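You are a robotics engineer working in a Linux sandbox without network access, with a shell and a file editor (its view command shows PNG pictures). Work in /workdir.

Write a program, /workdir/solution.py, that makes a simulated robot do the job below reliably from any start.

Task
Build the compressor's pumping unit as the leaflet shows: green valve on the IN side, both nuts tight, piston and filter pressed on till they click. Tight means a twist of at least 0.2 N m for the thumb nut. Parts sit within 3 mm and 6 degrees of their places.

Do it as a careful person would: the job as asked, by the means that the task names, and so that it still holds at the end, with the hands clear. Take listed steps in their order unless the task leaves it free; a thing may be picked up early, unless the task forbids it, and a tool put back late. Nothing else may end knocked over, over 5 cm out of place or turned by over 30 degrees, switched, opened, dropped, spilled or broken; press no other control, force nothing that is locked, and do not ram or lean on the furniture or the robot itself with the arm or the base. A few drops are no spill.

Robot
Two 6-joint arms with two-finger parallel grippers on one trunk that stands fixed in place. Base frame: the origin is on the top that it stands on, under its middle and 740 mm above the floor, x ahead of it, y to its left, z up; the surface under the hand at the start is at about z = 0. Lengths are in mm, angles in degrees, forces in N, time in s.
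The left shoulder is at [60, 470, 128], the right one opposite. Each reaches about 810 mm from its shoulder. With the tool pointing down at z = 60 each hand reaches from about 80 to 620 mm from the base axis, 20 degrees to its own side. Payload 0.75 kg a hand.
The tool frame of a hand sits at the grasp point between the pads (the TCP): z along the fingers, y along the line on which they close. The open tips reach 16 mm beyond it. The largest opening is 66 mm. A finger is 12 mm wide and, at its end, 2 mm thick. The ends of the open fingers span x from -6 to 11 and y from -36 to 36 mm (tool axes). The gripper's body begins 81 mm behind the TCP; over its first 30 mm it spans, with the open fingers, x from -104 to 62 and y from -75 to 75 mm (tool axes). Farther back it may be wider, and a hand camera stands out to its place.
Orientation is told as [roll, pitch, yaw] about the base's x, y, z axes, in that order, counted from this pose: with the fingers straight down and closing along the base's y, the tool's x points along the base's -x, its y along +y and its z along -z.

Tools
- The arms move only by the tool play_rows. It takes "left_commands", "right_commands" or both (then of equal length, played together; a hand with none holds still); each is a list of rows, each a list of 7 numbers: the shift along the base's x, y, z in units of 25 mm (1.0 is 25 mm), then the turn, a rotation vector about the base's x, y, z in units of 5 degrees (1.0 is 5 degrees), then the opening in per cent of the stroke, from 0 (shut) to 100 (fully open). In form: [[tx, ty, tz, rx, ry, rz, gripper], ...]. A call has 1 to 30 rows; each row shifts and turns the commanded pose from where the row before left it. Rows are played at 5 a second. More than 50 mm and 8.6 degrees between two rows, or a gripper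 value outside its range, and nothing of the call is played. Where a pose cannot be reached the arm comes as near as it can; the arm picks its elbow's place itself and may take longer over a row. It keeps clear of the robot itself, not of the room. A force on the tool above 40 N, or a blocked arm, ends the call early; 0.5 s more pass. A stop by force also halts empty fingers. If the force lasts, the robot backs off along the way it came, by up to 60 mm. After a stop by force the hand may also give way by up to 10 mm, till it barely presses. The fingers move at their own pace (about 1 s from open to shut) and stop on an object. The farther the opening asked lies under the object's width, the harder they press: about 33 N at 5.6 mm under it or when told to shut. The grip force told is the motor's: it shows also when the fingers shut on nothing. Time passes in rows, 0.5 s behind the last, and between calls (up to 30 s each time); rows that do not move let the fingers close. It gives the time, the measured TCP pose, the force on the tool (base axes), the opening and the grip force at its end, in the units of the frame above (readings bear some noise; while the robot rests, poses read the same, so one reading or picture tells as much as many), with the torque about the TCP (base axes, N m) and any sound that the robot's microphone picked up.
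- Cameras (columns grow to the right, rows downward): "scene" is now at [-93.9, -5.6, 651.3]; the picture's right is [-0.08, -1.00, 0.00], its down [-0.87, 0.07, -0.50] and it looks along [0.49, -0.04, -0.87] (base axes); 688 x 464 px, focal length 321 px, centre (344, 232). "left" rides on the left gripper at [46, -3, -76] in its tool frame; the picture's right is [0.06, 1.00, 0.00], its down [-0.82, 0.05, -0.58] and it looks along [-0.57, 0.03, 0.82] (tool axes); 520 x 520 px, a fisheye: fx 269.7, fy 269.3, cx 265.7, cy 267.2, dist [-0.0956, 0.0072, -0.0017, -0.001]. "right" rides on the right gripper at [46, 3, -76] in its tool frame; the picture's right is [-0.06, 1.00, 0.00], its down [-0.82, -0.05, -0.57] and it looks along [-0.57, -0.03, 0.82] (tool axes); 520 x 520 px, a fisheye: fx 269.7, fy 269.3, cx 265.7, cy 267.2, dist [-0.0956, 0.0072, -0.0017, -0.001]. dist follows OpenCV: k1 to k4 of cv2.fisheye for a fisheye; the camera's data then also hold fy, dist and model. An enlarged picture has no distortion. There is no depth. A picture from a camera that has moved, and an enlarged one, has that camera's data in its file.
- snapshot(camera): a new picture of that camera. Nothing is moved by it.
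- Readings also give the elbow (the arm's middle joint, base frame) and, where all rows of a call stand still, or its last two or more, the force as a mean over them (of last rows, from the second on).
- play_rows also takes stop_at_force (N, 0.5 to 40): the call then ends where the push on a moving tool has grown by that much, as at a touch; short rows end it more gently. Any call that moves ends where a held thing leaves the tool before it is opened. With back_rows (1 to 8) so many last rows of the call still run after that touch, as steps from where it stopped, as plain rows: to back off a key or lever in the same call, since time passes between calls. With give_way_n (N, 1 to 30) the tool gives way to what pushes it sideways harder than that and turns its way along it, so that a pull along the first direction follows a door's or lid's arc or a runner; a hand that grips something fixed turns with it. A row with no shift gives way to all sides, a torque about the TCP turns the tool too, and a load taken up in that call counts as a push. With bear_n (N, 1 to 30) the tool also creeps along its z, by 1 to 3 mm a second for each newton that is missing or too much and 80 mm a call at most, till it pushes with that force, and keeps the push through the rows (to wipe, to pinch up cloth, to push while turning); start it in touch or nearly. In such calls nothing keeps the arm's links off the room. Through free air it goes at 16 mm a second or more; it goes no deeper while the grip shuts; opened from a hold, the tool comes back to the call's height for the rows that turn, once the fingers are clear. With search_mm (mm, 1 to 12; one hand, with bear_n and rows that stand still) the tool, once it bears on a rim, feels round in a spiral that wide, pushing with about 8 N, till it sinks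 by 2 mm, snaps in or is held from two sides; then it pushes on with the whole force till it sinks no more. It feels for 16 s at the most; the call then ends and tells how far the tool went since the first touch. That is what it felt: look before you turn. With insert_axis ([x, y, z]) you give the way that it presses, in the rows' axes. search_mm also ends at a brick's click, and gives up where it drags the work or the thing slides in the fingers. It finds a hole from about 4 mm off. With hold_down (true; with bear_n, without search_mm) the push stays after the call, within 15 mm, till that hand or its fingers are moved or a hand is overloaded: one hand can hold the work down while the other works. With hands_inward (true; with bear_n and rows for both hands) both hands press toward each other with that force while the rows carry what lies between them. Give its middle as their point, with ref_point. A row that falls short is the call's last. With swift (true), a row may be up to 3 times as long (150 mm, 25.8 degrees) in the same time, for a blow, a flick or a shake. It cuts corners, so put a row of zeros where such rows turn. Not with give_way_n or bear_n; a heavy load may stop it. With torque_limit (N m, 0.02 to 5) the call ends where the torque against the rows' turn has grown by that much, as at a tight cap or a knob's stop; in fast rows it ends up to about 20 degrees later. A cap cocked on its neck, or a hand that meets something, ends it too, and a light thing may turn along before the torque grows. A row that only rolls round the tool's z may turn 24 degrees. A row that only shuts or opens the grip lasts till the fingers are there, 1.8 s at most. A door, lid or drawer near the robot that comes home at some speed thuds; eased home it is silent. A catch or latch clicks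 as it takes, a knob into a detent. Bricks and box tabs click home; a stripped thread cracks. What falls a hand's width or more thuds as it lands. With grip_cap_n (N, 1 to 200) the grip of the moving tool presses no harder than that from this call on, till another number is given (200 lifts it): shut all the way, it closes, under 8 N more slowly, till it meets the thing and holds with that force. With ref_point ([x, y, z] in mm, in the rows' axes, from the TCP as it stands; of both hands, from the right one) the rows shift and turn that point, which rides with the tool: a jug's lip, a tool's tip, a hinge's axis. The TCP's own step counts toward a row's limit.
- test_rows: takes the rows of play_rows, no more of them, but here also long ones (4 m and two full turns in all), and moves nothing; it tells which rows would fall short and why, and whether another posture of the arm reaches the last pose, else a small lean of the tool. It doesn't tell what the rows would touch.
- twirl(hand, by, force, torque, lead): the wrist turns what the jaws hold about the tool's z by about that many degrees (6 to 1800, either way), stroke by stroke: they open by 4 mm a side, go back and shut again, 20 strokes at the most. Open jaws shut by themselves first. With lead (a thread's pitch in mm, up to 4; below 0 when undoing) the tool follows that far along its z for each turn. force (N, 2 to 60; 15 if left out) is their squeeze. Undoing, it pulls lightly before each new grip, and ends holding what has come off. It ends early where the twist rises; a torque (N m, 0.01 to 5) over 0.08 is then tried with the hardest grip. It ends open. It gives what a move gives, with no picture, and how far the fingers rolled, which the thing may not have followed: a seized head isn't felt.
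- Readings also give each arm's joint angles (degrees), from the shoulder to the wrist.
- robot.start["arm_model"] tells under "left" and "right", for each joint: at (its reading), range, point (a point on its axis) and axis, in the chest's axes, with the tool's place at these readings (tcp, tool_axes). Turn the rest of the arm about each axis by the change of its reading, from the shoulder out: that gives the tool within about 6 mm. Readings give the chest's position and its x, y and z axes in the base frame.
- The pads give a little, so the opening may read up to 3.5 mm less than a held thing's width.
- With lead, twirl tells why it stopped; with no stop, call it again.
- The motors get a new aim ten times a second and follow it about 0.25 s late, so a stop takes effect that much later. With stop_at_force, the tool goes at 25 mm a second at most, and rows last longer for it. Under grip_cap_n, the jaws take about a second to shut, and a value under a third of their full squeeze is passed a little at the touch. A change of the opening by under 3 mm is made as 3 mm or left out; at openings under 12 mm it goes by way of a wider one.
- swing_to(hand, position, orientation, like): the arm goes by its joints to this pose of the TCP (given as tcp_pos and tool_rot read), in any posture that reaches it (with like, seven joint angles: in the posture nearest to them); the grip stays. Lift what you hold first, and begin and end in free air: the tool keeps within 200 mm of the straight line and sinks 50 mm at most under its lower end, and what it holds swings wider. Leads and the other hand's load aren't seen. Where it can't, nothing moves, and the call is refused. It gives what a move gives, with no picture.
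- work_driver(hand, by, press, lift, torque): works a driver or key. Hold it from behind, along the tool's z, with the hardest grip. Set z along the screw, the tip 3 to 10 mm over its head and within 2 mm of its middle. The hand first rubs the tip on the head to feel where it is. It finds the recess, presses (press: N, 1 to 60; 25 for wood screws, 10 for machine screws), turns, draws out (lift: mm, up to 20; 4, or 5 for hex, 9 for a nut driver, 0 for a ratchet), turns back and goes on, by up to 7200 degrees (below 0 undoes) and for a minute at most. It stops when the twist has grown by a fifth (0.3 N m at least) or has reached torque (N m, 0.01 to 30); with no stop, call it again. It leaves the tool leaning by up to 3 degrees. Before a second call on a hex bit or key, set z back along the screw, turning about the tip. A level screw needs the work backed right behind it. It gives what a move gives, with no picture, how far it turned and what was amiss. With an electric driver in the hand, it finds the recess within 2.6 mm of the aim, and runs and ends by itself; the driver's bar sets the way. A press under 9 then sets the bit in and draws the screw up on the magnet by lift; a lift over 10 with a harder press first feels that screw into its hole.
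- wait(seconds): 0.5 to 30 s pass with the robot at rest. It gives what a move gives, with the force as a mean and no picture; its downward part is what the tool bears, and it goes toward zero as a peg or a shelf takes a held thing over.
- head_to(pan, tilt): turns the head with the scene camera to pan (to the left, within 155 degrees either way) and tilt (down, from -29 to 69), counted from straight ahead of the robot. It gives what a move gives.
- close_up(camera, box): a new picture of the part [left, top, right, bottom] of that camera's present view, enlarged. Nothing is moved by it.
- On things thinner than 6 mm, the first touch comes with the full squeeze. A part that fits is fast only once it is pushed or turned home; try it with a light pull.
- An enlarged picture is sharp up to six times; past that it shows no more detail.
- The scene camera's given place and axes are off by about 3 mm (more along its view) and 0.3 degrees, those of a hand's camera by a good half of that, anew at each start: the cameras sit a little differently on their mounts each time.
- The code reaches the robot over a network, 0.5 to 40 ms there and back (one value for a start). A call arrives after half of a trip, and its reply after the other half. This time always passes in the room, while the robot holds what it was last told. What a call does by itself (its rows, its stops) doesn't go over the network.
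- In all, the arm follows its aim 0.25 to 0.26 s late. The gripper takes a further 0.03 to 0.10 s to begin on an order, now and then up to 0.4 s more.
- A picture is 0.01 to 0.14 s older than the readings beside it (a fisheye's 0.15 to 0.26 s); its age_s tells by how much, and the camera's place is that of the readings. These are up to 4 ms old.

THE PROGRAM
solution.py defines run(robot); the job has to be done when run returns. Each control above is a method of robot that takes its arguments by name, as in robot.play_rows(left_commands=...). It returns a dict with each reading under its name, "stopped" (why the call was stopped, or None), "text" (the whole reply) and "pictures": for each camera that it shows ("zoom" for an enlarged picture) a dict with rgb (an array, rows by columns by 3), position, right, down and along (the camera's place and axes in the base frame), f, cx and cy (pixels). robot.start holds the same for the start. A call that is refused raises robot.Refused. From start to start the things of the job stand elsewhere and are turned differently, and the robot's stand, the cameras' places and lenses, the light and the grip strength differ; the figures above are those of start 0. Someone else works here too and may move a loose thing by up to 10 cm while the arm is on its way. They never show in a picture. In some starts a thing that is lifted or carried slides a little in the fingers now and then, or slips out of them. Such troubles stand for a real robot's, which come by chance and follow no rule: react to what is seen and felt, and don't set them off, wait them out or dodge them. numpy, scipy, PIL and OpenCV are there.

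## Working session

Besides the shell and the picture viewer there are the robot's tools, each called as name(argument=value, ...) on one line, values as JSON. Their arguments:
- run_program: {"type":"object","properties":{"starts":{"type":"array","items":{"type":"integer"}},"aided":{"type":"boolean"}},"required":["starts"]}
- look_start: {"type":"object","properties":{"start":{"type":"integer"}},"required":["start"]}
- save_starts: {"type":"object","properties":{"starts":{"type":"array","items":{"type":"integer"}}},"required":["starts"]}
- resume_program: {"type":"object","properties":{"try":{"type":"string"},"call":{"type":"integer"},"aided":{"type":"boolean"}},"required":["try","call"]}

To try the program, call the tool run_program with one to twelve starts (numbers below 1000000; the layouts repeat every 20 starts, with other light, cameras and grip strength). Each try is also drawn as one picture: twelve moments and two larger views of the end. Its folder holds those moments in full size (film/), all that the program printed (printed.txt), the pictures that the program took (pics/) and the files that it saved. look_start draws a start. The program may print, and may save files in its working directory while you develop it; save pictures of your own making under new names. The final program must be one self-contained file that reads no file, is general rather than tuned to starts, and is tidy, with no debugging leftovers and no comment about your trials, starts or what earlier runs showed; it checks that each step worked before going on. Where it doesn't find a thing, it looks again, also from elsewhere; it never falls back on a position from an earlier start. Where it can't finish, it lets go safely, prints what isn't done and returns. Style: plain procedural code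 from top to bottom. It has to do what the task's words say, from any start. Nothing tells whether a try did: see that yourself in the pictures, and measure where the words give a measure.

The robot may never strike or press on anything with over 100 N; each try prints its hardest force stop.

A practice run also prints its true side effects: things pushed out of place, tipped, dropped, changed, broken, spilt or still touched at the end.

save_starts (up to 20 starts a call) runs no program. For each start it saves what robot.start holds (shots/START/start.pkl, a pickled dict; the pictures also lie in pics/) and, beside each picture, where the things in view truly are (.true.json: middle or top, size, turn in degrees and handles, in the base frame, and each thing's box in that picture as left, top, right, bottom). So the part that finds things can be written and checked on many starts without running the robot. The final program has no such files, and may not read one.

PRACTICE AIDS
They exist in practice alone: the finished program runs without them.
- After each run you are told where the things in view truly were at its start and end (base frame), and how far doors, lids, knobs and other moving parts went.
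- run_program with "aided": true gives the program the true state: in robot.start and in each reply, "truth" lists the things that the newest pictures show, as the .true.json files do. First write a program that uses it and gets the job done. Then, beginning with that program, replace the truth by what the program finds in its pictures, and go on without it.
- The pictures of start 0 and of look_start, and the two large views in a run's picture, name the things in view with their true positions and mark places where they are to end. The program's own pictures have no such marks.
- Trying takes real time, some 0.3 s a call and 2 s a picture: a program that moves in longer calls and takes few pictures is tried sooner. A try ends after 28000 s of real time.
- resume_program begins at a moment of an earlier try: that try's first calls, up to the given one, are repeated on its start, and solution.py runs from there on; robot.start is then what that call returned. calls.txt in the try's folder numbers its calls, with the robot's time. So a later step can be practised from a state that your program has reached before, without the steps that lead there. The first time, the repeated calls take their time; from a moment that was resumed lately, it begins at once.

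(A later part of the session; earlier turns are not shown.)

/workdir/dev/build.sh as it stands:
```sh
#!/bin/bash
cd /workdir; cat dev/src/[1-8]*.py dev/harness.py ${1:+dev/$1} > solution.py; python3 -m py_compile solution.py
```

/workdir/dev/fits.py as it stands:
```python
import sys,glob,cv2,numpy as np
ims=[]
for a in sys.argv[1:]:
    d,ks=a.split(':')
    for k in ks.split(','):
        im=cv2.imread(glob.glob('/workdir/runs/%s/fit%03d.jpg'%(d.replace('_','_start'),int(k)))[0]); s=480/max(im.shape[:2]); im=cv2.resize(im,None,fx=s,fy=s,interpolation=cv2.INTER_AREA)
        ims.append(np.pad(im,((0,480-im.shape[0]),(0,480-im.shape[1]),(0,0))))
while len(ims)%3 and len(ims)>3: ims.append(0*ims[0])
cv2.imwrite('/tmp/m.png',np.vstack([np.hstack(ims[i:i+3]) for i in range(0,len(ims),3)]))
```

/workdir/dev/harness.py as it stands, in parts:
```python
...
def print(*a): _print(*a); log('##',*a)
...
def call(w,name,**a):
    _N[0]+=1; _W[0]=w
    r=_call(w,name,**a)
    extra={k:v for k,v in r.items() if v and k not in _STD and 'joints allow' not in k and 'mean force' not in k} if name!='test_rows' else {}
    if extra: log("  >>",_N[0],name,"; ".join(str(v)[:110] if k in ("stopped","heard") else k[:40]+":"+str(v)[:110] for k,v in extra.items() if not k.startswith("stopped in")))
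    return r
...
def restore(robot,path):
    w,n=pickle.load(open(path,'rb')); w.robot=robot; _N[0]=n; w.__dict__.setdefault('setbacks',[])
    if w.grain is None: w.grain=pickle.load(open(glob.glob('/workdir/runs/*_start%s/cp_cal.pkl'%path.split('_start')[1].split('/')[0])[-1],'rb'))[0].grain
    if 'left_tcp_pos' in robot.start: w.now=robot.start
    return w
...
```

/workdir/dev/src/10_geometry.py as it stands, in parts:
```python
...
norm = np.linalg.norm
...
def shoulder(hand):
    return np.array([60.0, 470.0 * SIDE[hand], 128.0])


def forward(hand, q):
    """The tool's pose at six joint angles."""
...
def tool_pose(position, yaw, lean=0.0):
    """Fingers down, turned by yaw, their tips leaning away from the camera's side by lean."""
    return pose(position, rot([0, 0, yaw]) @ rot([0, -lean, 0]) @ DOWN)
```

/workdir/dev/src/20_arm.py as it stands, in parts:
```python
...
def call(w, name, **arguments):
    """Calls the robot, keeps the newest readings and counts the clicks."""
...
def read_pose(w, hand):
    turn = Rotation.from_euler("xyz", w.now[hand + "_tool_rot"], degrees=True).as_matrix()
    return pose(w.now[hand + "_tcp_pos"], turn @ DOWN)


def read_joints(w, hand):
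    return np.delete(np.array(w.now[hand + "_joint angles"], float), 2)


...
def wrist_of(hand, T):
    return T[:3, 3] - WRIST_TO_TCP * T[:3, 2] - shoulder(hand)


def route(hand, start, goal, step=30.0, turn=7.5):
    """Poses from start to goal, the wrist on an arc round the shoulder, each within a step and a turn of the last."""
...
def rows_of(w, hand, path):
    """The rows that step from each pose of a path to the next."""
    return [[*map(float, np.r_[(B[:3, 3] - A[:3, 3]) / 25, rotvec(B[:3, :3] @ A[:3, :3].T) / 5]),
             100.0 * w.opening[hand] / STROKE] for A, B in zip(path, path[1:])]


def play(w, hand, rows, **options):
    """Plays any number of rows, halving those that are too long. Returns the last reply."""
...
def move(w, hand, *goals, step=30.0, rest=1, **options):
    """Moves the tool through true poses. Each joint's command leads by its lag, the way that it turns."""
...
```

```bash
cd /workdir; sed -i "s/if v and k not in _STD and/if v and k not in _STD and 'stops so far' not in k and/" dev/harness.py; f(){ grep -v "stops so far:[0-9]*, the hardest at 40 N$" runs/$1/log.txt | awk "/^$2/{f=1} f" | cut -c1-150 | head -$3; echo ...; }; f 045_start51 finned 7; f 045_start58 finned 14; f 045_start49 finned 26; f 045_start50 piston 30; f 045_start44 piston 22
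```

```text
finned cylinder left leans 20/20 cost 0.5/1.3 True   t 175.6 call 100
[9]  locate finned cylinder [0.5 0.5 0.8] 0.92
  settle [0.6 0.9 8.9] [-0.   0.4 -0.6]
  gripped 51.8 21.9 [ 0.4  0.7 -0.8]
## Trouble with the finned cylinder: stopped in row 6 (left hand): the force on the tool passed its limit at 40 N (th
## Trouble with the finned cylinder: stopped in row 4 (left hand): the force on the tool passed its limit at 40 N (th
## Trouble with the finned cylinder: stopped in row 5 (left hand): the force on the tool passed its limit at 40 N (th
...
finned cylinder left leans -35/-35 cost 6.1/15.2 [206. 108.  -0.]  rough t 219.1 call 124
[10]  locate finned cylinder [-0.1  0.3 -0.2] 0.99
  settle [ 0.1 -0.1 10.8] [0.4 1.3 2.1] [-0.8  0.2  0.2]
  gripped 53.2 24.5 [-0.3  0.6 -0.3]
[11]  fit finned cylinder [-0.1  1.1 -0.3] [-0.2 -0.3  0.4] [0.58, 0.57] 319
  sink 9>8.4 16>16.5 9>6.5 left 0.7 [2.5, -4.3, 5.5]
finned cylinder right leans -30/-30 cost 1.4/3.4 True   t 256.9 call 146
[12]  locate finned cylinder [-0.   1.8 -0.8] 0.99
  settle [-0.4 -0.9 11.8] [ 0.6 -0.2  1.6]
  gripped 52.1 21.4 [ 0.5 -0.3  1.1]
## Trouble with the finned cylinder: stopped in row 6 (right hand): the force on the tool passed its limit at 40 N (t
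## Trouble with the finned cylinder: stopped in row 4 (right hand): the force on the tool passed its limit at 40 N (t
[13]  fit finned cylinder [-0.2 -0.   0.2] [0.5 0.1 0.2] [0.97] 332
  sink 9>8.9 16>3.7 left 11.2 [7.4, 14.4, -7.8]
...
finned cylinder left leans 25/25 cost 0.7/2.0 True   t 184.9 call 102
[9]  locate finned cylinder [-0.2  0.6  0.9] 0.9
  settle [ 0.   0.6 11. ] [ 0.6 -0.8 -0.2]
  gripped 52.0 20.5 [ 0.7  0.1 -0.8]
[10]  fit crankcase [-0.  -1.3  0.1] [-0.  -0.   0.2] [0.98] 36
[11]  fit finned cylinder [-0.2 -0.   0.1] [-0.5  0.4  0.4] [0.92] 352
  settle [-0.9  0.1  8.7] [-0.8  1.8  0.8] [ 0.4  1.2 -1. ] [ 0.3 -0.   6.4] [ 0.5 -0.7 -3.4] [-0.1  1.1 -3.7] [-1.   0.8  7.4]
## Trouble with the finned cylinder: the hand cannot get to its place
## Trouble with the finned cylinder: stopped in row 4 (left hand): the force on the tool passed its limit at 40 N (th
[12]  fit finned cylinder [-2.5 -9.9  1.8] [-18.3   4.4  -0.8] [0.94] 348
  sink 9>9.5 16>16.2 7>4.1 3>0.2 3>0.3 3>0.9 left -0.2 [-2.3, 5.9, 22.7]
survey cra[217 -42] nut[  95 -123] fin[171 141] val[335  84] nut[ 321 -438] fil[ 261 -213]L gre[ 318 -126] hea[ 197 -457] spa[ 482 -243] red[ 379 -137
finned cylinder left leans 20/20 cost 0.4/1.2 True   t 243.8 call 150
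[13]  locate finned cylinder [ 0.4  0.  -0. ] 0.94
  settle [ 0.2 -3.1  9.1] [-0.9  0.6 -1.8]
  gripped 51.9 20.6 [ 0.2  1.2 -2.1]
[14]  fit crankcase [ 0.5 -1.5  0.1] [-0.  -0.   0.1] [0.9] 61
[15]  fit finned cylinder [-0.   0.6  0.4] [-0.2 -0.  -0.3] [0.92] 352
  settle [-2.  -1.3  8. ] [0.2 0.6 0.2]
  sink 9>6.7 16>17.4 16>14.4 16>13.5 16>14.7 16>14.3 16>15.0 6>3.7 left 0.4 [2.1, -2.5, 6.0]
  foot at [-0.5  3.1  0.4]
[16]  seated 0.0 [-0.2  2.9  0.1] 0.96 197
== checkpoint 2 call 177 t 285.8
valve plate right leans 20/20 cost 0.4/1.6 True   t 294.2 call 181
[17]  locate valve plate [ 0.3 -0.3  1.1] 0.94
  settle [-0.7 -2.1  4.3] [-1.   1.4  1.3] [ 1.5 -0.9 -0.7]
...
piston left leans 25/25 cost 1.4/4.7 True   t 53.4 call 35
[0]  locate piston [0.6 0.3 0.9] 0.98
  settle [ 1.2 -1.2 10.9] [-0.   0.3 -0.3]
  gripped 30.2 25.2 [ 0.   0.5 -0.4]
[1]  fit crankcase [ 0.6  0.2 -0.3] [-0.   0.  -0.3] [0.86] 275
[2]  fit piston [ 0.  -0.8  0.2] [-0.   0.1 -0. ] [0.93] 271
  settle [-0.4  1.7  9.3] [ 0.8  0.4 -0. ]
  sink 9>8.2 12>8.6 4>0.2 4>0.1 left 1.4 [0.1, 0.2, 13.7]
  foot at [-0.6 -0.4  1.5]
[3]  fit crankcase [-2.2  0.7 -1.7] [-0.  -0.  -0.3] [0.46, 0.48] 293
## Trouble with the piston: the pump is not where it was
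survey cra[ 219 -120] val[170 132] nut[ 173 -391] nut[ 304 -403] fin[317  16] fil[125 -88]L gre[ 393 -170] spa[ 204 -460] hea[ 427 -409] spa[407 -12] 
[4]  fit crankcase [ 0.7 -0.4  0.3] [-0.  -0.  -0.2] [0.92] 263
[5]  seated 0.0 [0.1 0.4 2. ] 0.95 262
[6]  seated 6.0 [ 0.1  0.4 -3.9] 0.95 262
[7]  seated 12.0 [ 0.1  0.4 -9.8] 0.96 262
  settle [2.3 2.9 6.6] [-0.7  0.5 -0.4]
  sink 3>0.1 3>0.0 3>0.3 3>0.0 left 0.7 [0.7, 2.4, 13.4]
[8]  fit crankcase [-3.  -0.9  0.1] [ 0.   0.  -0.1] [0.47, 0.45] 292
## Trouble with the piston: the pump is not where it was
survey cra[ 219 -122] val[170 132] nut[ 304 -403] nut[ 173 -391] fin[317  16] fil[125 -88]L gre[ 393 -170] hea[ 427 -409] spa[ 204 -460] red[ 301 -344
[9]  fit crankcase [ 0.7  0.1 -0.2] [-0.   0.  -0.1] [0.93] 263
[10]  seated 0.0 [0.2 0.2 1.8] 0.95 264
[11]  seated 6.0 [ 0.2  0.2 -4. ] 0.94 264
[12]  seated 12.0 [ 0.2  0.3 -9.9] 0.95 264
  settle [-3.1  3.2  6.1] [ 0.2 -0.6  1.4]
  sink 3>0.1 3>0.1 3>0.0 3>0.2 left 0.6 [-0.3, 0.9, 16.0]
[13]  fit crankcase [-3.8 -1.  -0.2] [-0.  -0.   0.2] [0.43, 0.39] 287
## Trouble with the piston: the pump is not where it was
survey cra[ 220 -124] val[170 132] nut[ 304 -403] nut[ 172 -391] fin[317  16] fil[125 -88]L gre[ 393 -170] spa[ 204 -460] hea[ 427 -409] spa[407 -12] 
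...
piston left leans -20/-20 cost 0.5/2.5 True   t 177.2 call 85
[3]  locate piston [-0.   0.3  0.9] 0.75
  settle [-0.2  0.9  9.6] [-0.4  0.1  0.6]
  gripped 30.0 26.8 [-0.3  0.5 -0.4]
[4]  fit crankcase [0.  0.7 0.1] [-0.  -0.   0.1] [0.97] 160
[5]  fit piston [-0.8 -0.9  0.2] [-2.6  0.8  0.1] [0.86] 255
  settle [-0.4  2.   9.5] [-0.3  0.4  0.7]
  sink 9>7.8 14>9.7 4>0.3 4>1.4 left 0.1 [1.1, 4.9, 18.8]
  foot at [-0.9 -2.4  0.2]
[6]  seated 0.0 [ 0.1 -0.4  3.7] 0.82 338
== checkpoint 0 call 108 t 215.7
liner left leans 15/15 cost 0.2/1.6 True   t 215.7 call 109
[7]  locate liner [-1.8  0.8 -0.1] 0.02
## Trouble with the liner: the liner is not where it was
survey cra[156  32] nut[ 423 -216] val[280 179] fin[164 240] nut[239 -66] spa[ 25 126] hea[ 243 -161] lin[266 357] gre[ 117 -217] fil[ 111 -281]L red[
liner left leans 15/15 cost 0.2/1.6 True   t 232.4 call 126
[8]  locate liner [-0.3  0.4  0.6] 0.94
  settle [-0.2  0.1  8.9] [0.2 0.1 0.5]
  gripped 37.4 22.8 [-0.2 -0.2  0.1]
[9]  fit crankcase [0.2 0.2 0.1] [-0. -0. -0.] [0.84] 214
[10]  fit liner [-0.1 -1.  -0. ] [-0.4  0.2  0. ] [0.94] 356
  settle [-0.8  2.2 10.4] [-0.1  0.1 -0.2]
...
```

```bash
cd /workdir; python3 dev/fits.py 045_50:3,4,8; grep -n "play_rows stopped" runs/045_start51/log.txt | head -1 | cut -c1-40; grep "play_rows stopped" runs/045_start44/log.txt | head -1 | cut -c1-40; grep -B6 "play_rows stopped" runs/045_start44/log.txt | cut -c1-140; cat > dev/expF.py <<'EOF'
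def run(robot):
    w=restore(robot,'/workdir/runs/045_start51/cp_1.pkl'); h='left'; w.opening[h]=43
    def show(t): r=w.now; print(t,np.round(read_pose(w,h)[:3,3]),read_joints(w,h),r[h+'_ft_force'],(r.get('stopped') or '')[:18])
    def jog(dq,n=1):
        q=read_joints(w,h); play(w,h,rows_of(w,h,[forward(h,q+np.array(dq)*k) for k in range(n+1)]))
    show('start')
    for k in range(6): jog([0,-.8,0,0,0,0]); show('sh')
    for k in range(3): jog([0,-1,-1,0,0,0],2); show('sh+el')
    for k in range(4):
        jog([0,0,0,0,5,0],2); show('lean in')
        jog([0,-.8,0,0,0,0],4); show('sh')
EOF
dev/build.sh expF.py
```

```text
35:  >> 109 play_rows stopped in row 6 (
  >> 53 play_rows stopped in row 1 (left
clear valve plate ('left', array([278., 180.,  -0.]), True, (-0.0))
[0]  locate valve plate [0.6 0.3 0.7] 0.95
  settle [-0.3  0.4  9.4] [ 0.3 -0.2  0.7]
  gripped 51.9 24.1 [-0.2  0.3 -0.4]
[1]  fit valve plate [-0.3  0.7 -0.1] [ 0.1  0.  -0. ] [0.98] 218
  sink 9>8.2 16>15.9 10>6.3 4>0.6 3>0.6 left 0.3 [-2.3, 4.8, 23.4]
  >> 53 play_rows stopped in row 1 (left hand): the force on the tool passed its limit at 40 N (the readings are from after the ; stops so f
--
  >> 569 play_rows stops so far:1, the hardest at 40 N
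[64]  locate nut [ 0.1 -0.1 -0.2] 0.96
  >> 571 play_rows stops so far:1, the hardest at 40 N
  >> 572 play_rows stops so far:1, the hardest at 40 N
  settle [-0.8 -0.4  8.8] [-0.4  0.1 -0.6]
  >> 573 play_rows stops so far:1, the hardest at 40 N
  >> 574 play_rows stopped in row 3 (left hand): the torque grew by the amount asked; the commanded pose is now the measured one; stops so f
--
  >> 796 play_rows stops so far:1, the hardest at 40 N
[91]  locate nut [-0.2 -0.2  0.1] 0.97
  >> 798 play_rows stops so far:1, the hardest at 40 N
  >> 799 play_rows stops so far:1, the hardest at 40 N
  settle [ 0.6 -1.7  9.2] [0.4 0.  0.6]
  >> 800 play_rows stops so far:1, the hardest at 40 N
  >> 801 play_rows stopped in row 8 (right hand): the torque grew by the amount asked; the commanded pose is now the measured one; stops so 
```

View /tmp/m.png

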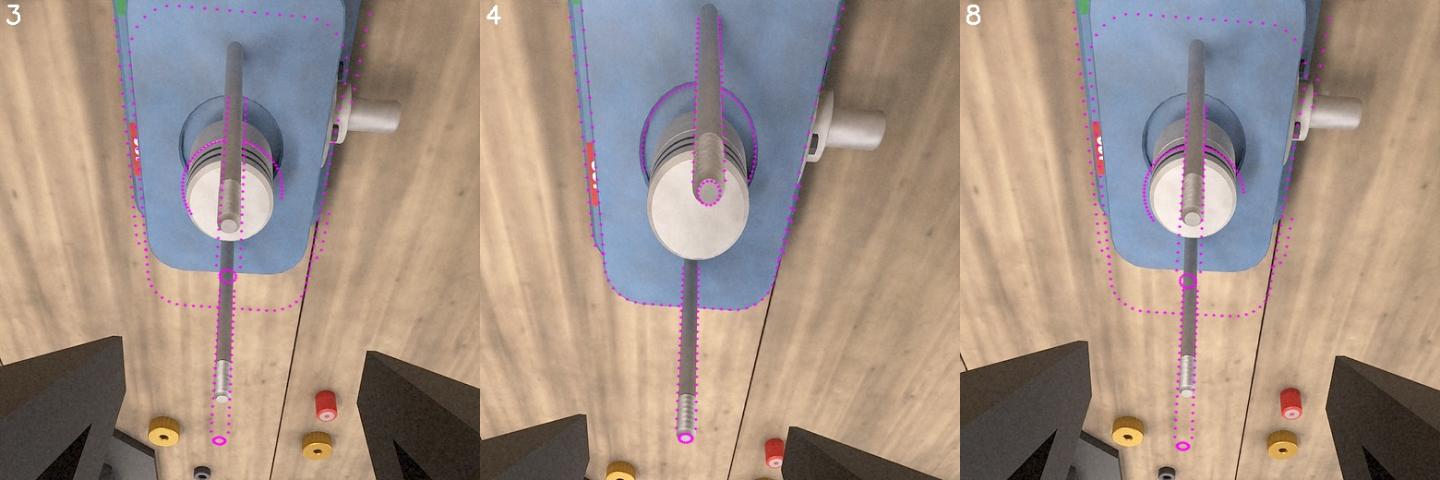

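resume_program(try="045_start51", call=108)

```text
start 51: the program ran to its end; ended at 204 s after 17 calls; force stops 2, the hardest at 40 N; side effects: pump barrel is still touched; picture: runs/046_start51/film.png
truly, at the start (base frame, mm): cylinder liner middle [142.0, 114.0, 25.0], turned -6.0 degrees; finned cylinder middle [464.0, 52.0, 23.0], turned 95.0 degrees; valve plate middle [425.0, 331.0, 5.0], turned 81.0 degrees; inlet valve middle [337.0, -331.0, 10.0], turned -173.0 degrees; outlet valve middle [354.0, 197.0, 10.0], turned 37.0 degrees; cylinder head middle [146.0, -101.0, 18.0], turned -177.0 degrees; black spacer middle [458.0, 154.0, 4.0], turned 8.0 degrees; black spacer middle [362.0, -142.0, 4.0], turned -73.0 degrees; piston middle [309.0, 320.0, 14.0], turned 167.0 degrees; thumb nut middle [247.0, -207.0, 7.0], turned 170.0 degrees; thumb nut middle [388.0, -244.0, 7.0], turned -6.0 degrees; intake filter middle [268.0, -93.0, 15.0], turned 163.0 degrees; pump crankcase middle [330.0, 30.0, 81.0], turned -90.0 degrees; leaflet middle [666.0, 52.0, 133.0], turned -89.0 degrees
truly, at the end (base frame, mm): cylinder liner middle [320.0, 30.0, 87.0], turned 39.0 degrees; finned cylinder middle [403.0, 103.0, 173.0], turned 87.0 degrees; valve plate middle [425.0, 331.0, 5.0], turned 81.0 degrees; inlet valve middle [337.0, -331.0, 10.0], turned -173.0 degrees; outlet valve middle [354.0, 197.0, 10.0], turned 37.0 degrees; cylinder head middle [146.0, -101.0, 18.0], turned -177.0 degrees; black spacer middle [458.0, 154.0, 4.0], turned 8.0 degrees; black spacer middle [362.0, -142.0, 4.0], turned -73.0 degrees; piston middle [320.0, 30.0, 86.0], turned 121.0 degrees; thumb nut middle [247.0, -207.0, 7.0], turned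 170.0 degrees; thumb nut middle [388.0, -244.0, 7.0], turned -6.0 degrees; intake filter middle [268.0, -93.0, 15.0], turned 163.0 degrees; pump crankcase middle [330.0, 30.0, 81.0], turned -90.0 degrees; leaflet middle [666.0, 52.0, 133.0], turned -89.0 degrees
start [465.  62.  71.] [ 40.   42.1  57.5  15.7  71.9 -50.9] [1.6, -2.0, -10.1] 
sh [465.  61.  80.] [ 40.2  41.4  56.9  15.5  72.3 -50.6] [6.2, -5.2, -9.2] 
sh [466.  61.  87.] [ 40.2  40.8  56.9  15.3  72.3 -50.5] [1.9, -2.1, -11.2] 
sh [467.  60.  94.] [ 40.3  40.6  56.   15.3  73.  -50.5] [2.5, -1.8, -11.1] 
sh [467.  59. 102.] [ 40.3  39.7  55.9  15.3  72.9 -50.5] [4.8, -3.4, -9.8] 
sh [468.  58. 109.] [ 40.3  39.1  55.8  15.4  72.9 -50.5] [3.3, -2.9, -10.3] 
sh [469.  58. 118.] [ 40.3  38.6  55.1  15.2  73.3 -50.4] [2.5, -1.2, -10.6] 
sh+el [476.  52. 138.] [ 40.2  38.4  52.2  15.3  73.5 -50.4] [9.7, -9.1, -10.7] 
sh+el [483.  46. 158.] [ 40.2  38.6  48.5  15.3  74.4 -50.3] [28.4, -23.5, -7.5] 
sh+el [489.  40. 179.] [ 40.2  38.8  44.8  15.3  74.8 -50.2] [25.5, -23.1, -10.4] 
lean in [486.  42. 176.] [ 40.3  39.1  44.4  15.1  76.2 -49.9] [-3.4, 3.5, -4.8] stopped in row 2 (
sh [488.  42. 176.] [ 40.3  39.1  44.7  15.   75.7 -50.1] [11.1, -8.7, -9.5] 
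lean in [462.  62. 168.] [ 40.3  39.   44.6  15.   85.5 -49.9] [16.1, -14.2, -7.0] 
sh [462.  61. 176.] [ 40.2  39.1  42.9  15.2  86.6 -49.7] [25.0, -21.8, -10.4] 
lean in [437.  83. 180.] [ 40.1  39.2  41.4  15.5  97.6 -49.6] [25.6, -21.3, -8.9] 
sh [437.  84. 184.] [ 40.   39.2  40.5  15.6  98.3 -49.5] [1.4, -0.5, -1.9] stopped in row 3 (
lean in [412. 108. 184.] [ 40.1  39.3  40.6  15.5 108.  -49.5] [-6.6, 4.5, -7.2] 
sh [411. 108. 192.] [ 40.   38.4  40.7  15.6 108.2 -49.6] [1.7, -2.1, -10.6]
```

```bash
cd /workdir; cat > dev/expF.py <<'EOF'
def run(robot):
    w=restore(robot,'/workdir/runs/045_start51/cp_1.pkl'); h='left'; w.opening[h]=43
    def jog(dq,n=1):
        q=read_joints(w,h); return play(w,h,rows_of(w,h,[forward(h,q+np.array(dq)*k) for k in range(n+1)]))
    def tau():
        T=read_pose(w,h); q=read_joints(w,h); wr=wrist_of(h,T); rw=np.hypot(*wr[:2]); rt=(T[:3,3]-shoulder(h))[:2]@wr[:2]/rw
        return (7.9*(305.85*np.sin(np.radians(q[1]+11.2))+rw)+10.2*rt)/1000
    jog([0,-1.5,0,0,0,0],6); jog([0,-2,2,0,0,0],10)
    def P(r,lean,z=130,az=-8): return tool_pose([60+r*np.cos(np.radians(az)),470+r*np.sin(np.radians(az)),z],az,lean)
    move(w,h,P(420,0,200),step=20)
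    for lean,rs in ((45,(540,570,600,620,640)),(0,(480,500,520,540,560))):
        for r in rs:
            move(w,h,P(r,lean),step=15); call(w,'wait',seconds=3); t=tau(); q0=read_joints(w,h); o=''
            for k in range(3):
                x=jog([0,-1.5,0,0,0,0],2); o+=' %.1f/F%.0f%s'%(read_joints(w,h)[1]-q0[1],norm(x[h+'_ft_force']),'STOP' if x['stopped'] else '')
            print(lean,r,'tau %.1f q2 %.0f q3 %.0f'%(t,q0[1],q0[2]),o,w.now[h+'_opening'])
            if read_joints(w,h)[1]-q0[1]>-4:
                jog([0,0,0,0,5,0],8); jog([0,-1.5,0,0,0,0],6); print('  curled %.1f tau %.1f'%(read_joints(w,h)[1]-q0[1],tau()))
EOF
dev/build.sh expF.py
```

```text
(no output)
```

resume_program(try="045_start51", call=108)

```text
start 51: the program ran to its end; ended at 285 s after 55 calls; force stops 2, the hardest at 40 N; side effects: pump barrel is still touched; picture: runs/047_start51/film.png
truly, at the start (base frame, mm): cylinder liner middle [142.0, 114.0, 25.0], turned -6.0 degrees; finned cylinder middle [464.0, 52.0, 23.0], turned 95.0 degrees; valve plate middle [425.0, 331.0, 5.0], turned 81.0 degrees; inlet valve middle [337.0, -331.0, 10.0], turned -173.0 degrees; outlet valve middle [354.0, 197.0, 10.0], turned 37.0 degrees; cylinder head middle [146.0, -101.0, 18.0], turned -177.0 degrees; black spacer middle [458.0, 154.0, 4.0], turned 8.0 degrees; black spacer middle [362.0, -142.0, 4.0], turned -73.0 degrees; piston middle [309.0, 320.0, 14.0], turned 167.0 degrees; thumb nut middle [247.0, -207.0, 7.0], turned 170.0 degrees; thumb nut middle [388.0, -244.0, 7.0], turned -6.0 degrees; intake filter middle [268.0, -93.0, 15.0], turned 163.0 degrees; pump crankcase middle [330.0, 30.0, 81.0], turned -90.0 degrees; leaflet middle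 [666.0, 52.0, 133.0], turned -89.0 degrees
truly, at the end (base frame, mm): cylinder liner middle [320.0, 30.0, 87.0], turned 39.0 degrees; finned cylinder middle [503.0, 404.0, 281.0], turned 173.0 degrees; valve plate middle [425.0, 331.0, 5.0], turned 81.0 degrees; inlet valve middle [337.0, -331.0, 10.0], turned -173.0 degrees; outlet valve middle [354.0, 197.0, 10.0], turned 37.0 degrees; cylinder head middle [146.0, -101.0, 18.0], turned -177.0 degrees; black spacer middle [458.0, 154.0, 4.0], turned 8.0 degrees; black spacer middle [362.0, -142.0, 4.0], turned -73.0 degrees; piston middle [320.0, 30.0, 86.0], turned 121.0 degrees; thumb nut middle [247.0, -207.0, 7.0], turned 170.0 degrees; thumb nut middle [388.0, -244.0, 7.0], turned -6.0 degrees; intake filter middle [268.0, -93.0, 15.0], turned 163.0 degrees; regulator bonnet middle [405.0, 670.0, 32.0], turned -90.0 degrees; pressure gauge middle [290.0, 673.0, 43.0], turned -90.0 degrees; leaflet middle [666.0, 52.0, 133.0], turned -89.0 degrees
45 540 tau 9.6 q2 15 q3 102  -0.9/F12 -3.6/F12 -6.4/F13 51.8
45 570 tau 10.3 q2 18 q3 94  -0.7/F11 -3.3/F11 -6.0/F12 51.8
45 600 tau 11.0 q2 23 q3 86  -0.7/F12 -3.3/F13 -5.9/F11 51.8
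45 620 tau 11.4 q2 26 q3 80  -0.6/F11 -3.3/F11 -5.8/F11 51.8
45 640 tau 11.9 q2 30 q3 74  -0.2/F12 -3.0/F11 -5.6/F11 51.8
0 480 tau 9.9 q2 24 q3 71  -2.2/F10 -4.7/F10 -7.5/F11 51.8
0 500 tau 10.4 q2 28 q3 65  -0.5/F11 -3.3/F9 -6.1/F11 51.8
0 520 tau 11.0 q2 33 q3 57  -0.4/F10 -3.0/F10 -5.3/F10 51.8
0 540 tau 11.5 q2 39 q3 47  -0.7/F11 -3.2/F9 -5.2/F10 51.8
0 560 tau 12.0 q2 47 q3 31  -0.7/F10 -1.9/F10 -3.5/F11 51.8
  curled -13.9 tau 10.1
```

```bash
cd /workdir; grep -E ">>|##" runs/047_start51/log.txt | cut -c1-140 | head -8; sed -n '108,114p' runs/047_start51/calls.txt; ls runs/047_start51/film; python3 - <<'EOF'
from PIL import Image
a=Image.open('/workdir/runs/046_start51/film.png'); print(a.size); a.crop((0,600,1280,1000)).save('/tmp/m.png')
EOF
```

```text
  >> 100 play_rows stopped in row 6 (left hand): the force on the tool passed its limit at 40 N (the readings are from after the 
  >> 101 play_rows stopped in row 5 (left hand): the force on the tool passed its limit at 40 N (the readings are from after the 
## 45 540 tau 9.6 q2 15 q3 102  -0.9/F12 -3.6/F12 -6.4/F13 51.8
## 45 570 tau 10.3 q2 18 q3 94  -0.7/F11 -3.3/F11 -6.0/F12 51.8
## 45 600 tau 11.0 q2 23 q3 86  -0.7/F12 -3.3/F13 -5.9/F11 51.8
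## 45 620 tau 11.4 q2 26 q3 80  -0.6/F11 -3.3/F11 -5.8/F11 51.8
## 45 640 tau 11.9 q2 30 q3 74  -0.2/F12 -3.0/F11 -5.6/F11 51.8
## 0 480 tau 9.9 q2 24 q3 71  -2.2/F10 -4.7/F10 -7.5/F11 51.8
108 187.5 s play_rows
109 189.1 s play_rows
110 190.9 s play_rows
111 195.7 s play_rows
112 198.6 s play_rows
113 202.1 s wait
114 203.1 s play_rows
00_186s.png
01_196s.png
02_196s.png
03_207s.png
04_219s.png
05_232s.png
06_232s.png
07_246s.png
08_259s.png
09_273s.png
10_273s.png
11_285s.png
(1280, 1000)
```

View /tmp/m.png

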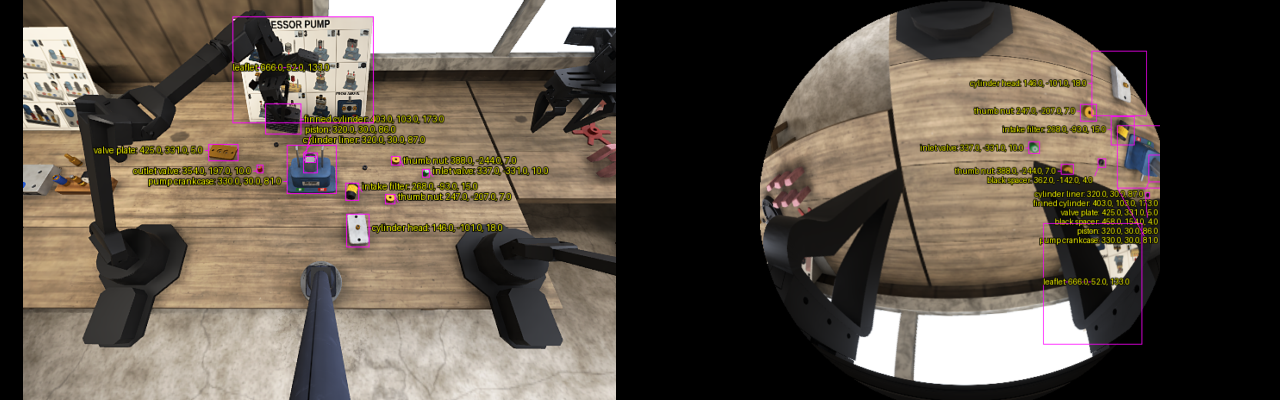

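```bash
cd /workdir; cat > dev/expF.py <<'EOF'
def run(robot):
    w=restore(robot,'/workdir/runs/045_start51/cp_1.pkl'); h='left'; w.opening[h]=43
    def jog(dq,n=1):
        q=read_joints(w,h); return play(w,h,rows_of(w,h,[forward(h,q+np.array(dq)*k) for k in range(n+1)]))
    def goto(q):
        for k in range(3):
            x=play(w,h,rows_of(w,h,[read_pose(w,h)]+route(h,read_pose(w,h),forward(h,np.array(q,float)),20)))
            if not x['stopped']: return k
        return 9
    def show(t,x): print(t,'t%.0f'%x['clock'],read_joints(w,h),x[h+'_ft_force'],x[h+'_ft_torque'],(x['stopped'] or '')[:17])
    show('a',jog([-2,-1.5,0,0,0,0],8))
    for q1,q4,q6,dw in ((8,0,0,0),(8,15.7,-51,0),(40,0,0,0),(40,15.7,-51,0),(8,0,0,8)):
        a=goto([q1,20,65,q4,80,q6]); b=goto([q1,43,56,q4,72,q6])
        if dw: jog([0,-1.5,0,0,0,0],2); call(w,'wait',seconds=dw)
        show('%d%d'%(a,b),jog([0,-1.5,0,0,0,0],8))
EOF
dev/build.sh expF.py
```

```text
(no output)
```

resume_program(try="045_start51", call=108)

```text
start 51: the program ran to its end; ended at 239 s after 20 calls; force stops 5, the hardest at 40 N; side effects: pump barrel is still touched; picture: runs/048_start51/film.png
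truly, at the start (base frame, mm): cylinder liner middle [142.0, 114.0, 25.0], turned -6.0 degrees; finned cylinder middle [464.0, 52.0, 23.0], turned 95.0 degrees; valve plate middle [425.0, 331.0, 5.0], turned 81.0 degrees; inlet valve middle [337.0, -331.0, 10.0], turned -173.0 degrees; outlet valve middle [354.0, 197.0, 10.0], turned 37.0 degrees; cylinder head middle [146.0, -101.0, 18.0], turned -177.0 degrees; black spacer middle [458.0, 154.0, 4.0], turned 8.0 degrees; black spacer middle [362.0, -142.0, 4.0], turned -73.0 degrees; piston middle [309.0, 320.0, 14.0], turned 167.0 degrees; thumb nut middle [247.0, -207.0, 7.0], turned 170.0 degrees; thumb nut middle [388.0, -244.0, 7.0], turned -6.0 degrees; intake filter middle [268.0, -93.0, 15.0], turned 163.0 degrees; pump crankcase middle [330.0, 30.0, 81.0], turned -90.0 degrees; leaflet middle [666.0, 52.0, 133.0], turned -89.0 degrees
truly, at the end (base frame, mm): cylinder liner middle [320.0, 30.0, 87.0], turned 39.0 degrees; finned cylinder middle [628.0, 388.0, 188.0], turned 175.0 degrees; valve plate middle [425.0, 331.0, 5.0], turned 81.0 degrees; inlet valve middle [337.0, -331.0, 10.0], turned -173.0 degrees; outlet valve middle [354.0, 197.0, 10.0], turned 37.0 degrees; cylinder head middle [146.0, -101.0, 18.0], turned -177.0 degrees; black spacer middle [458.0, 154.0, 4.0], turned 8.0 degrees; black spacer middle [362.0, -142.0, 4.0], turned -73.0 degrees; piston middle [320.0, 30.0, 86.0], turned 121.0 degrees; thumb nut middle [247.0, -207.0, 7.0], turned 170.0 degrees; thumb nut middle [388.0, -244.0, 7.0], turned -6.0 degrees; intake filter middle [268.0, -93.0, 15.0], turned 163.0 degrees; leaflet middle [670.0, 52.0, 133.0], turned -89.0 degrees; regulator bonnet middle [405.0, 670.0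, 32.0], turned -90.0 degrees
a t189 [ 33.1  42.   55.9  15.3  72.9 -50.5] [-0.1, -0.8, -3.4] [0.08, -0.04, 0.02] stopped in row 6 
10 t199 [ 8.1 30.7 58.2  0.1 71.   0.1] [3.0, -0.7, -10.6] [-0.01, -0.16, -0.01] 
00 t205 [  7.9  30.1  59.9  15.8  70.6 -51.8] [3.8, -0.9, -11.5] [0.02, -0.18, 0.02] 
00 t213 [40.  37.7 60.1 -0.3 70.   0.9] [0.2, -1.0, -3.2] [0.03, -0.06, -0.03] stopped in row 8 
10 t221 [ 39.9  37.7  59.1  15.9  70.4 -51.9] [0.6, -1.0, -3.0] [0.05, 0.09, 0.01] stopped in row 8 
00 t239 [ 8.  28.8 57.   0.1 71.6 -0.2] [3.0, 0.0, -10.1] [0.04, -0.18, 0.02]
```

```bash
cd /workdir; cat > dev/expF.py <<'EOF'
def run(robot):
    w=restore(robot,'/workdir/runs/045_start51/cp_1.pkl'); h='left'; w.opening[h]=43
    def jog(dq,n=1):
        q=read_joints(w,h); return play(w,h,rows_of(w,h,[forward(h,q+np.array(dq)*k) for k in range(n+1)]))
    def goto(q):
        for k in range(4):
            x=play(w,h,rows_of(w,h,[read_pose(w,h)]+route(h,read_pose(w,h),forward(h,np.array(q,float)),20)))
            if not x['stopped']: return k
        return 9
    def show(t,x): print(t,'t%.0f'%x['clock'],read_joints(w,h),x[h+'_ft_force'],x[h+'_ft_torque'],(x['stopped'] or '')[:17],x.get('heard') or '')
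    x=jog([0,-1.5,0,0,0,0],4); show('a',x)
    for k in range(3): show('wait',call(w,'wait',seconds=3))
    for q1 in (0,15,30,40,47,80-20,0,40):
        a=goto([read_joints(w,h)[0],15,55,0,90,0]); goto([q1,15,55,0,90,0]); b=goto([q1,41,42 if q1==60 else 50,0,85,0])
        show('%d%d'%(a,b),jog([0,-1.5,0,0,0,0],8))
EOF
dev/build.sh expF.py
```

```text
(no output)
```

resume_program(try="045_start51", call=108)

```text
start 51: the program ran to its end; ended at 282 s after 39 calls; force stops 4, the hardest at 40 N; side effects: pump barrel is still touched; picture: runs/049_start51/film.png
truly, at the start (base frame, mm): cylinder liner middle [142.0, 114.0, 25.0], turned -6.0 degrees; finned cylinder middle [464.0, 52.0, 23.0], turned 95.0 degrees; valve plate middle [425.0, 331.0, 5.0], turned 81.0 degrees; inlet valve middle [337.0, -331.0, 10.0], turned -173.0 degrees; outlet valve middle [354.0, 197.0, 10.0], turned 37.0 degrees; cylinder head middle [146.0, -101.0, 18.0], turned -177.0 degrees; black spacer middle [458.0, 154.0, 4.0], turned 8.0 degrees; black spacer middle [362.0, -142.0, 4.0], turned -73.0 degrees; piston middle [309.0, 320.0, 14.0], turned 167.0 degrees; thumb nut middle [247.0, -207.0, 7.0], turned 170.0 degrees; thumb nut middle [388.0, -244.0, 7.0], turned -6.0 degrees; intake filter middle [268.0, -93.0, 15.0], turned 163.0 degrees; pump crankcase middle [330.0, 30.0, 81.0], turned -90.0 degrees; leaflet middle [666.0, 52.0, 133.0], turned -89.0 degrees
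truly, at the end (base frame, mm): cylinder liner middle [320.0, 30.0, 87.0], turned 39.0 degrees; finned cylinder middle [471.0, 116.0, 198.0], turned 143.0 degrees; valve plate middle [425.0, 331.0, 5.0], turned 81.0 degrees; inlet valve middle [337.0, -331.0, 10.0], turned -173.0 degrees; outlet valve middle [354.0, 197.0, 10.0], turned 37.0 degrees; cylinder head middle [146.0, -101.0, 18.0], turned -177.0 degrees; black spacer middle [458.0, 154.0, 4.0], turned 8.0 degrees; black spacer middle [362.0, -142.0, 4.0], turned -73.0 degrees; piston middle [320.0, 30.0, 86.0], turned 121.0 degrees; thumb nut middle [247.0, -207.0, 7.0], turned 170.0 degrees; thumb nut middle [388.0, -244.0, 7.0], turned -6.0 degrees; intake filter middle [268.0, -93.0, 15.0], turned 163.0 degrees; leaflet middle [666.0, 52.0, 133.0], turned -89.0 degrees; pump crankcase middle [330.0, 30.0, 81.0], turned -90.0 degrees
a t189 [ 40.3  41.7  55.1  15.1  73.3 -50.4] [-0.4, -0.1, -3.6] [-0.04, -0.01, 0.04] stopped in row 4  
wait t193 [ 40.3  41.8  55.2  15.1  73.4 -50.4] [-1.7, 0.7, -4.1] [-0.02, -0.01, -0.01]  
wait t196 [ 40.3  41.8  55.2  15.   73.4 -50.4] [-1.2, 1.1, -4.6] [0.0, 0.01, 0.04]  
wait t200 [ 40.3  41.9  55.3  15.   73.4 -50.4] [-2.7, 0.4, -4.3] [-0.01, -0.02, 0.04]  
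30 t216 [ 0.  27.4 54.9  0.3 82.7 -0.2] [2.8, 0.1, -10.8] [-0.02, -0.17, 0.01]  
00 t225 [15.1 27.2 55.7 -0.2 82.3 -0.1] [3.4, -0.8, -9.1] [-0.06, -0.06, 0.01]  
00 t234 [29.9 27.3 55.3 -0.2 82.3  0. ] [3.1, -2.1, -9.5] [-0.09, -0.13, -0.06]  
00 t242 [39.9 27.4 55.2 -0.2 82.2 -0.1] [3.2, -3.1, -8.8] [0.04, -0.03, -0.01]  
00 t250 [47.  26.7 56.2  0.  81.8 -0.1] [5.8, -6.5, -6.8] [0.17, 0.3, 0.0]  
00 t258 [59.8 26.5 48.6  0.1 81.5 -0.2] [6.0, -9.0, -3.7] [0.17, 0.17, -0.04]  
00 t271 [ 0.1 27.9 54.7  0.  82.7  0. ] [2.9, 0.0, -10.3] [-0.04, -0.21, 0.01]  
00 t282 [39.8 28.3 54.1  0.1 82.9 -0.3] [3.5, -2.3, -9.7] [-0.22, -0.12, -0.03]
```

```bash
cd /workdir; wc -l dev/src/*.py; cat dev/build.sh
```

```text
   95 dev/src/10_geometry.py
  127 dev/src/20_arm.py
  229 dev/src/30_cameras.py
  124 dev/src/40_shapes.py
  104 dev/src/50_edges.py
   56 dev/src/55_calibrate.py
  182 dev/src/57_finding.py
  308 dev/src/60_planning.py
  429 dev/src/70_handling.py
  122 dev/src/80_job.py
 1776 total
#!/bin/bash
cd /workdir; cat dev/src/[1-8]*.py dev/harness.py ${1:+dev/$1} > solution.py; python3 -m py_compile solution.py
```

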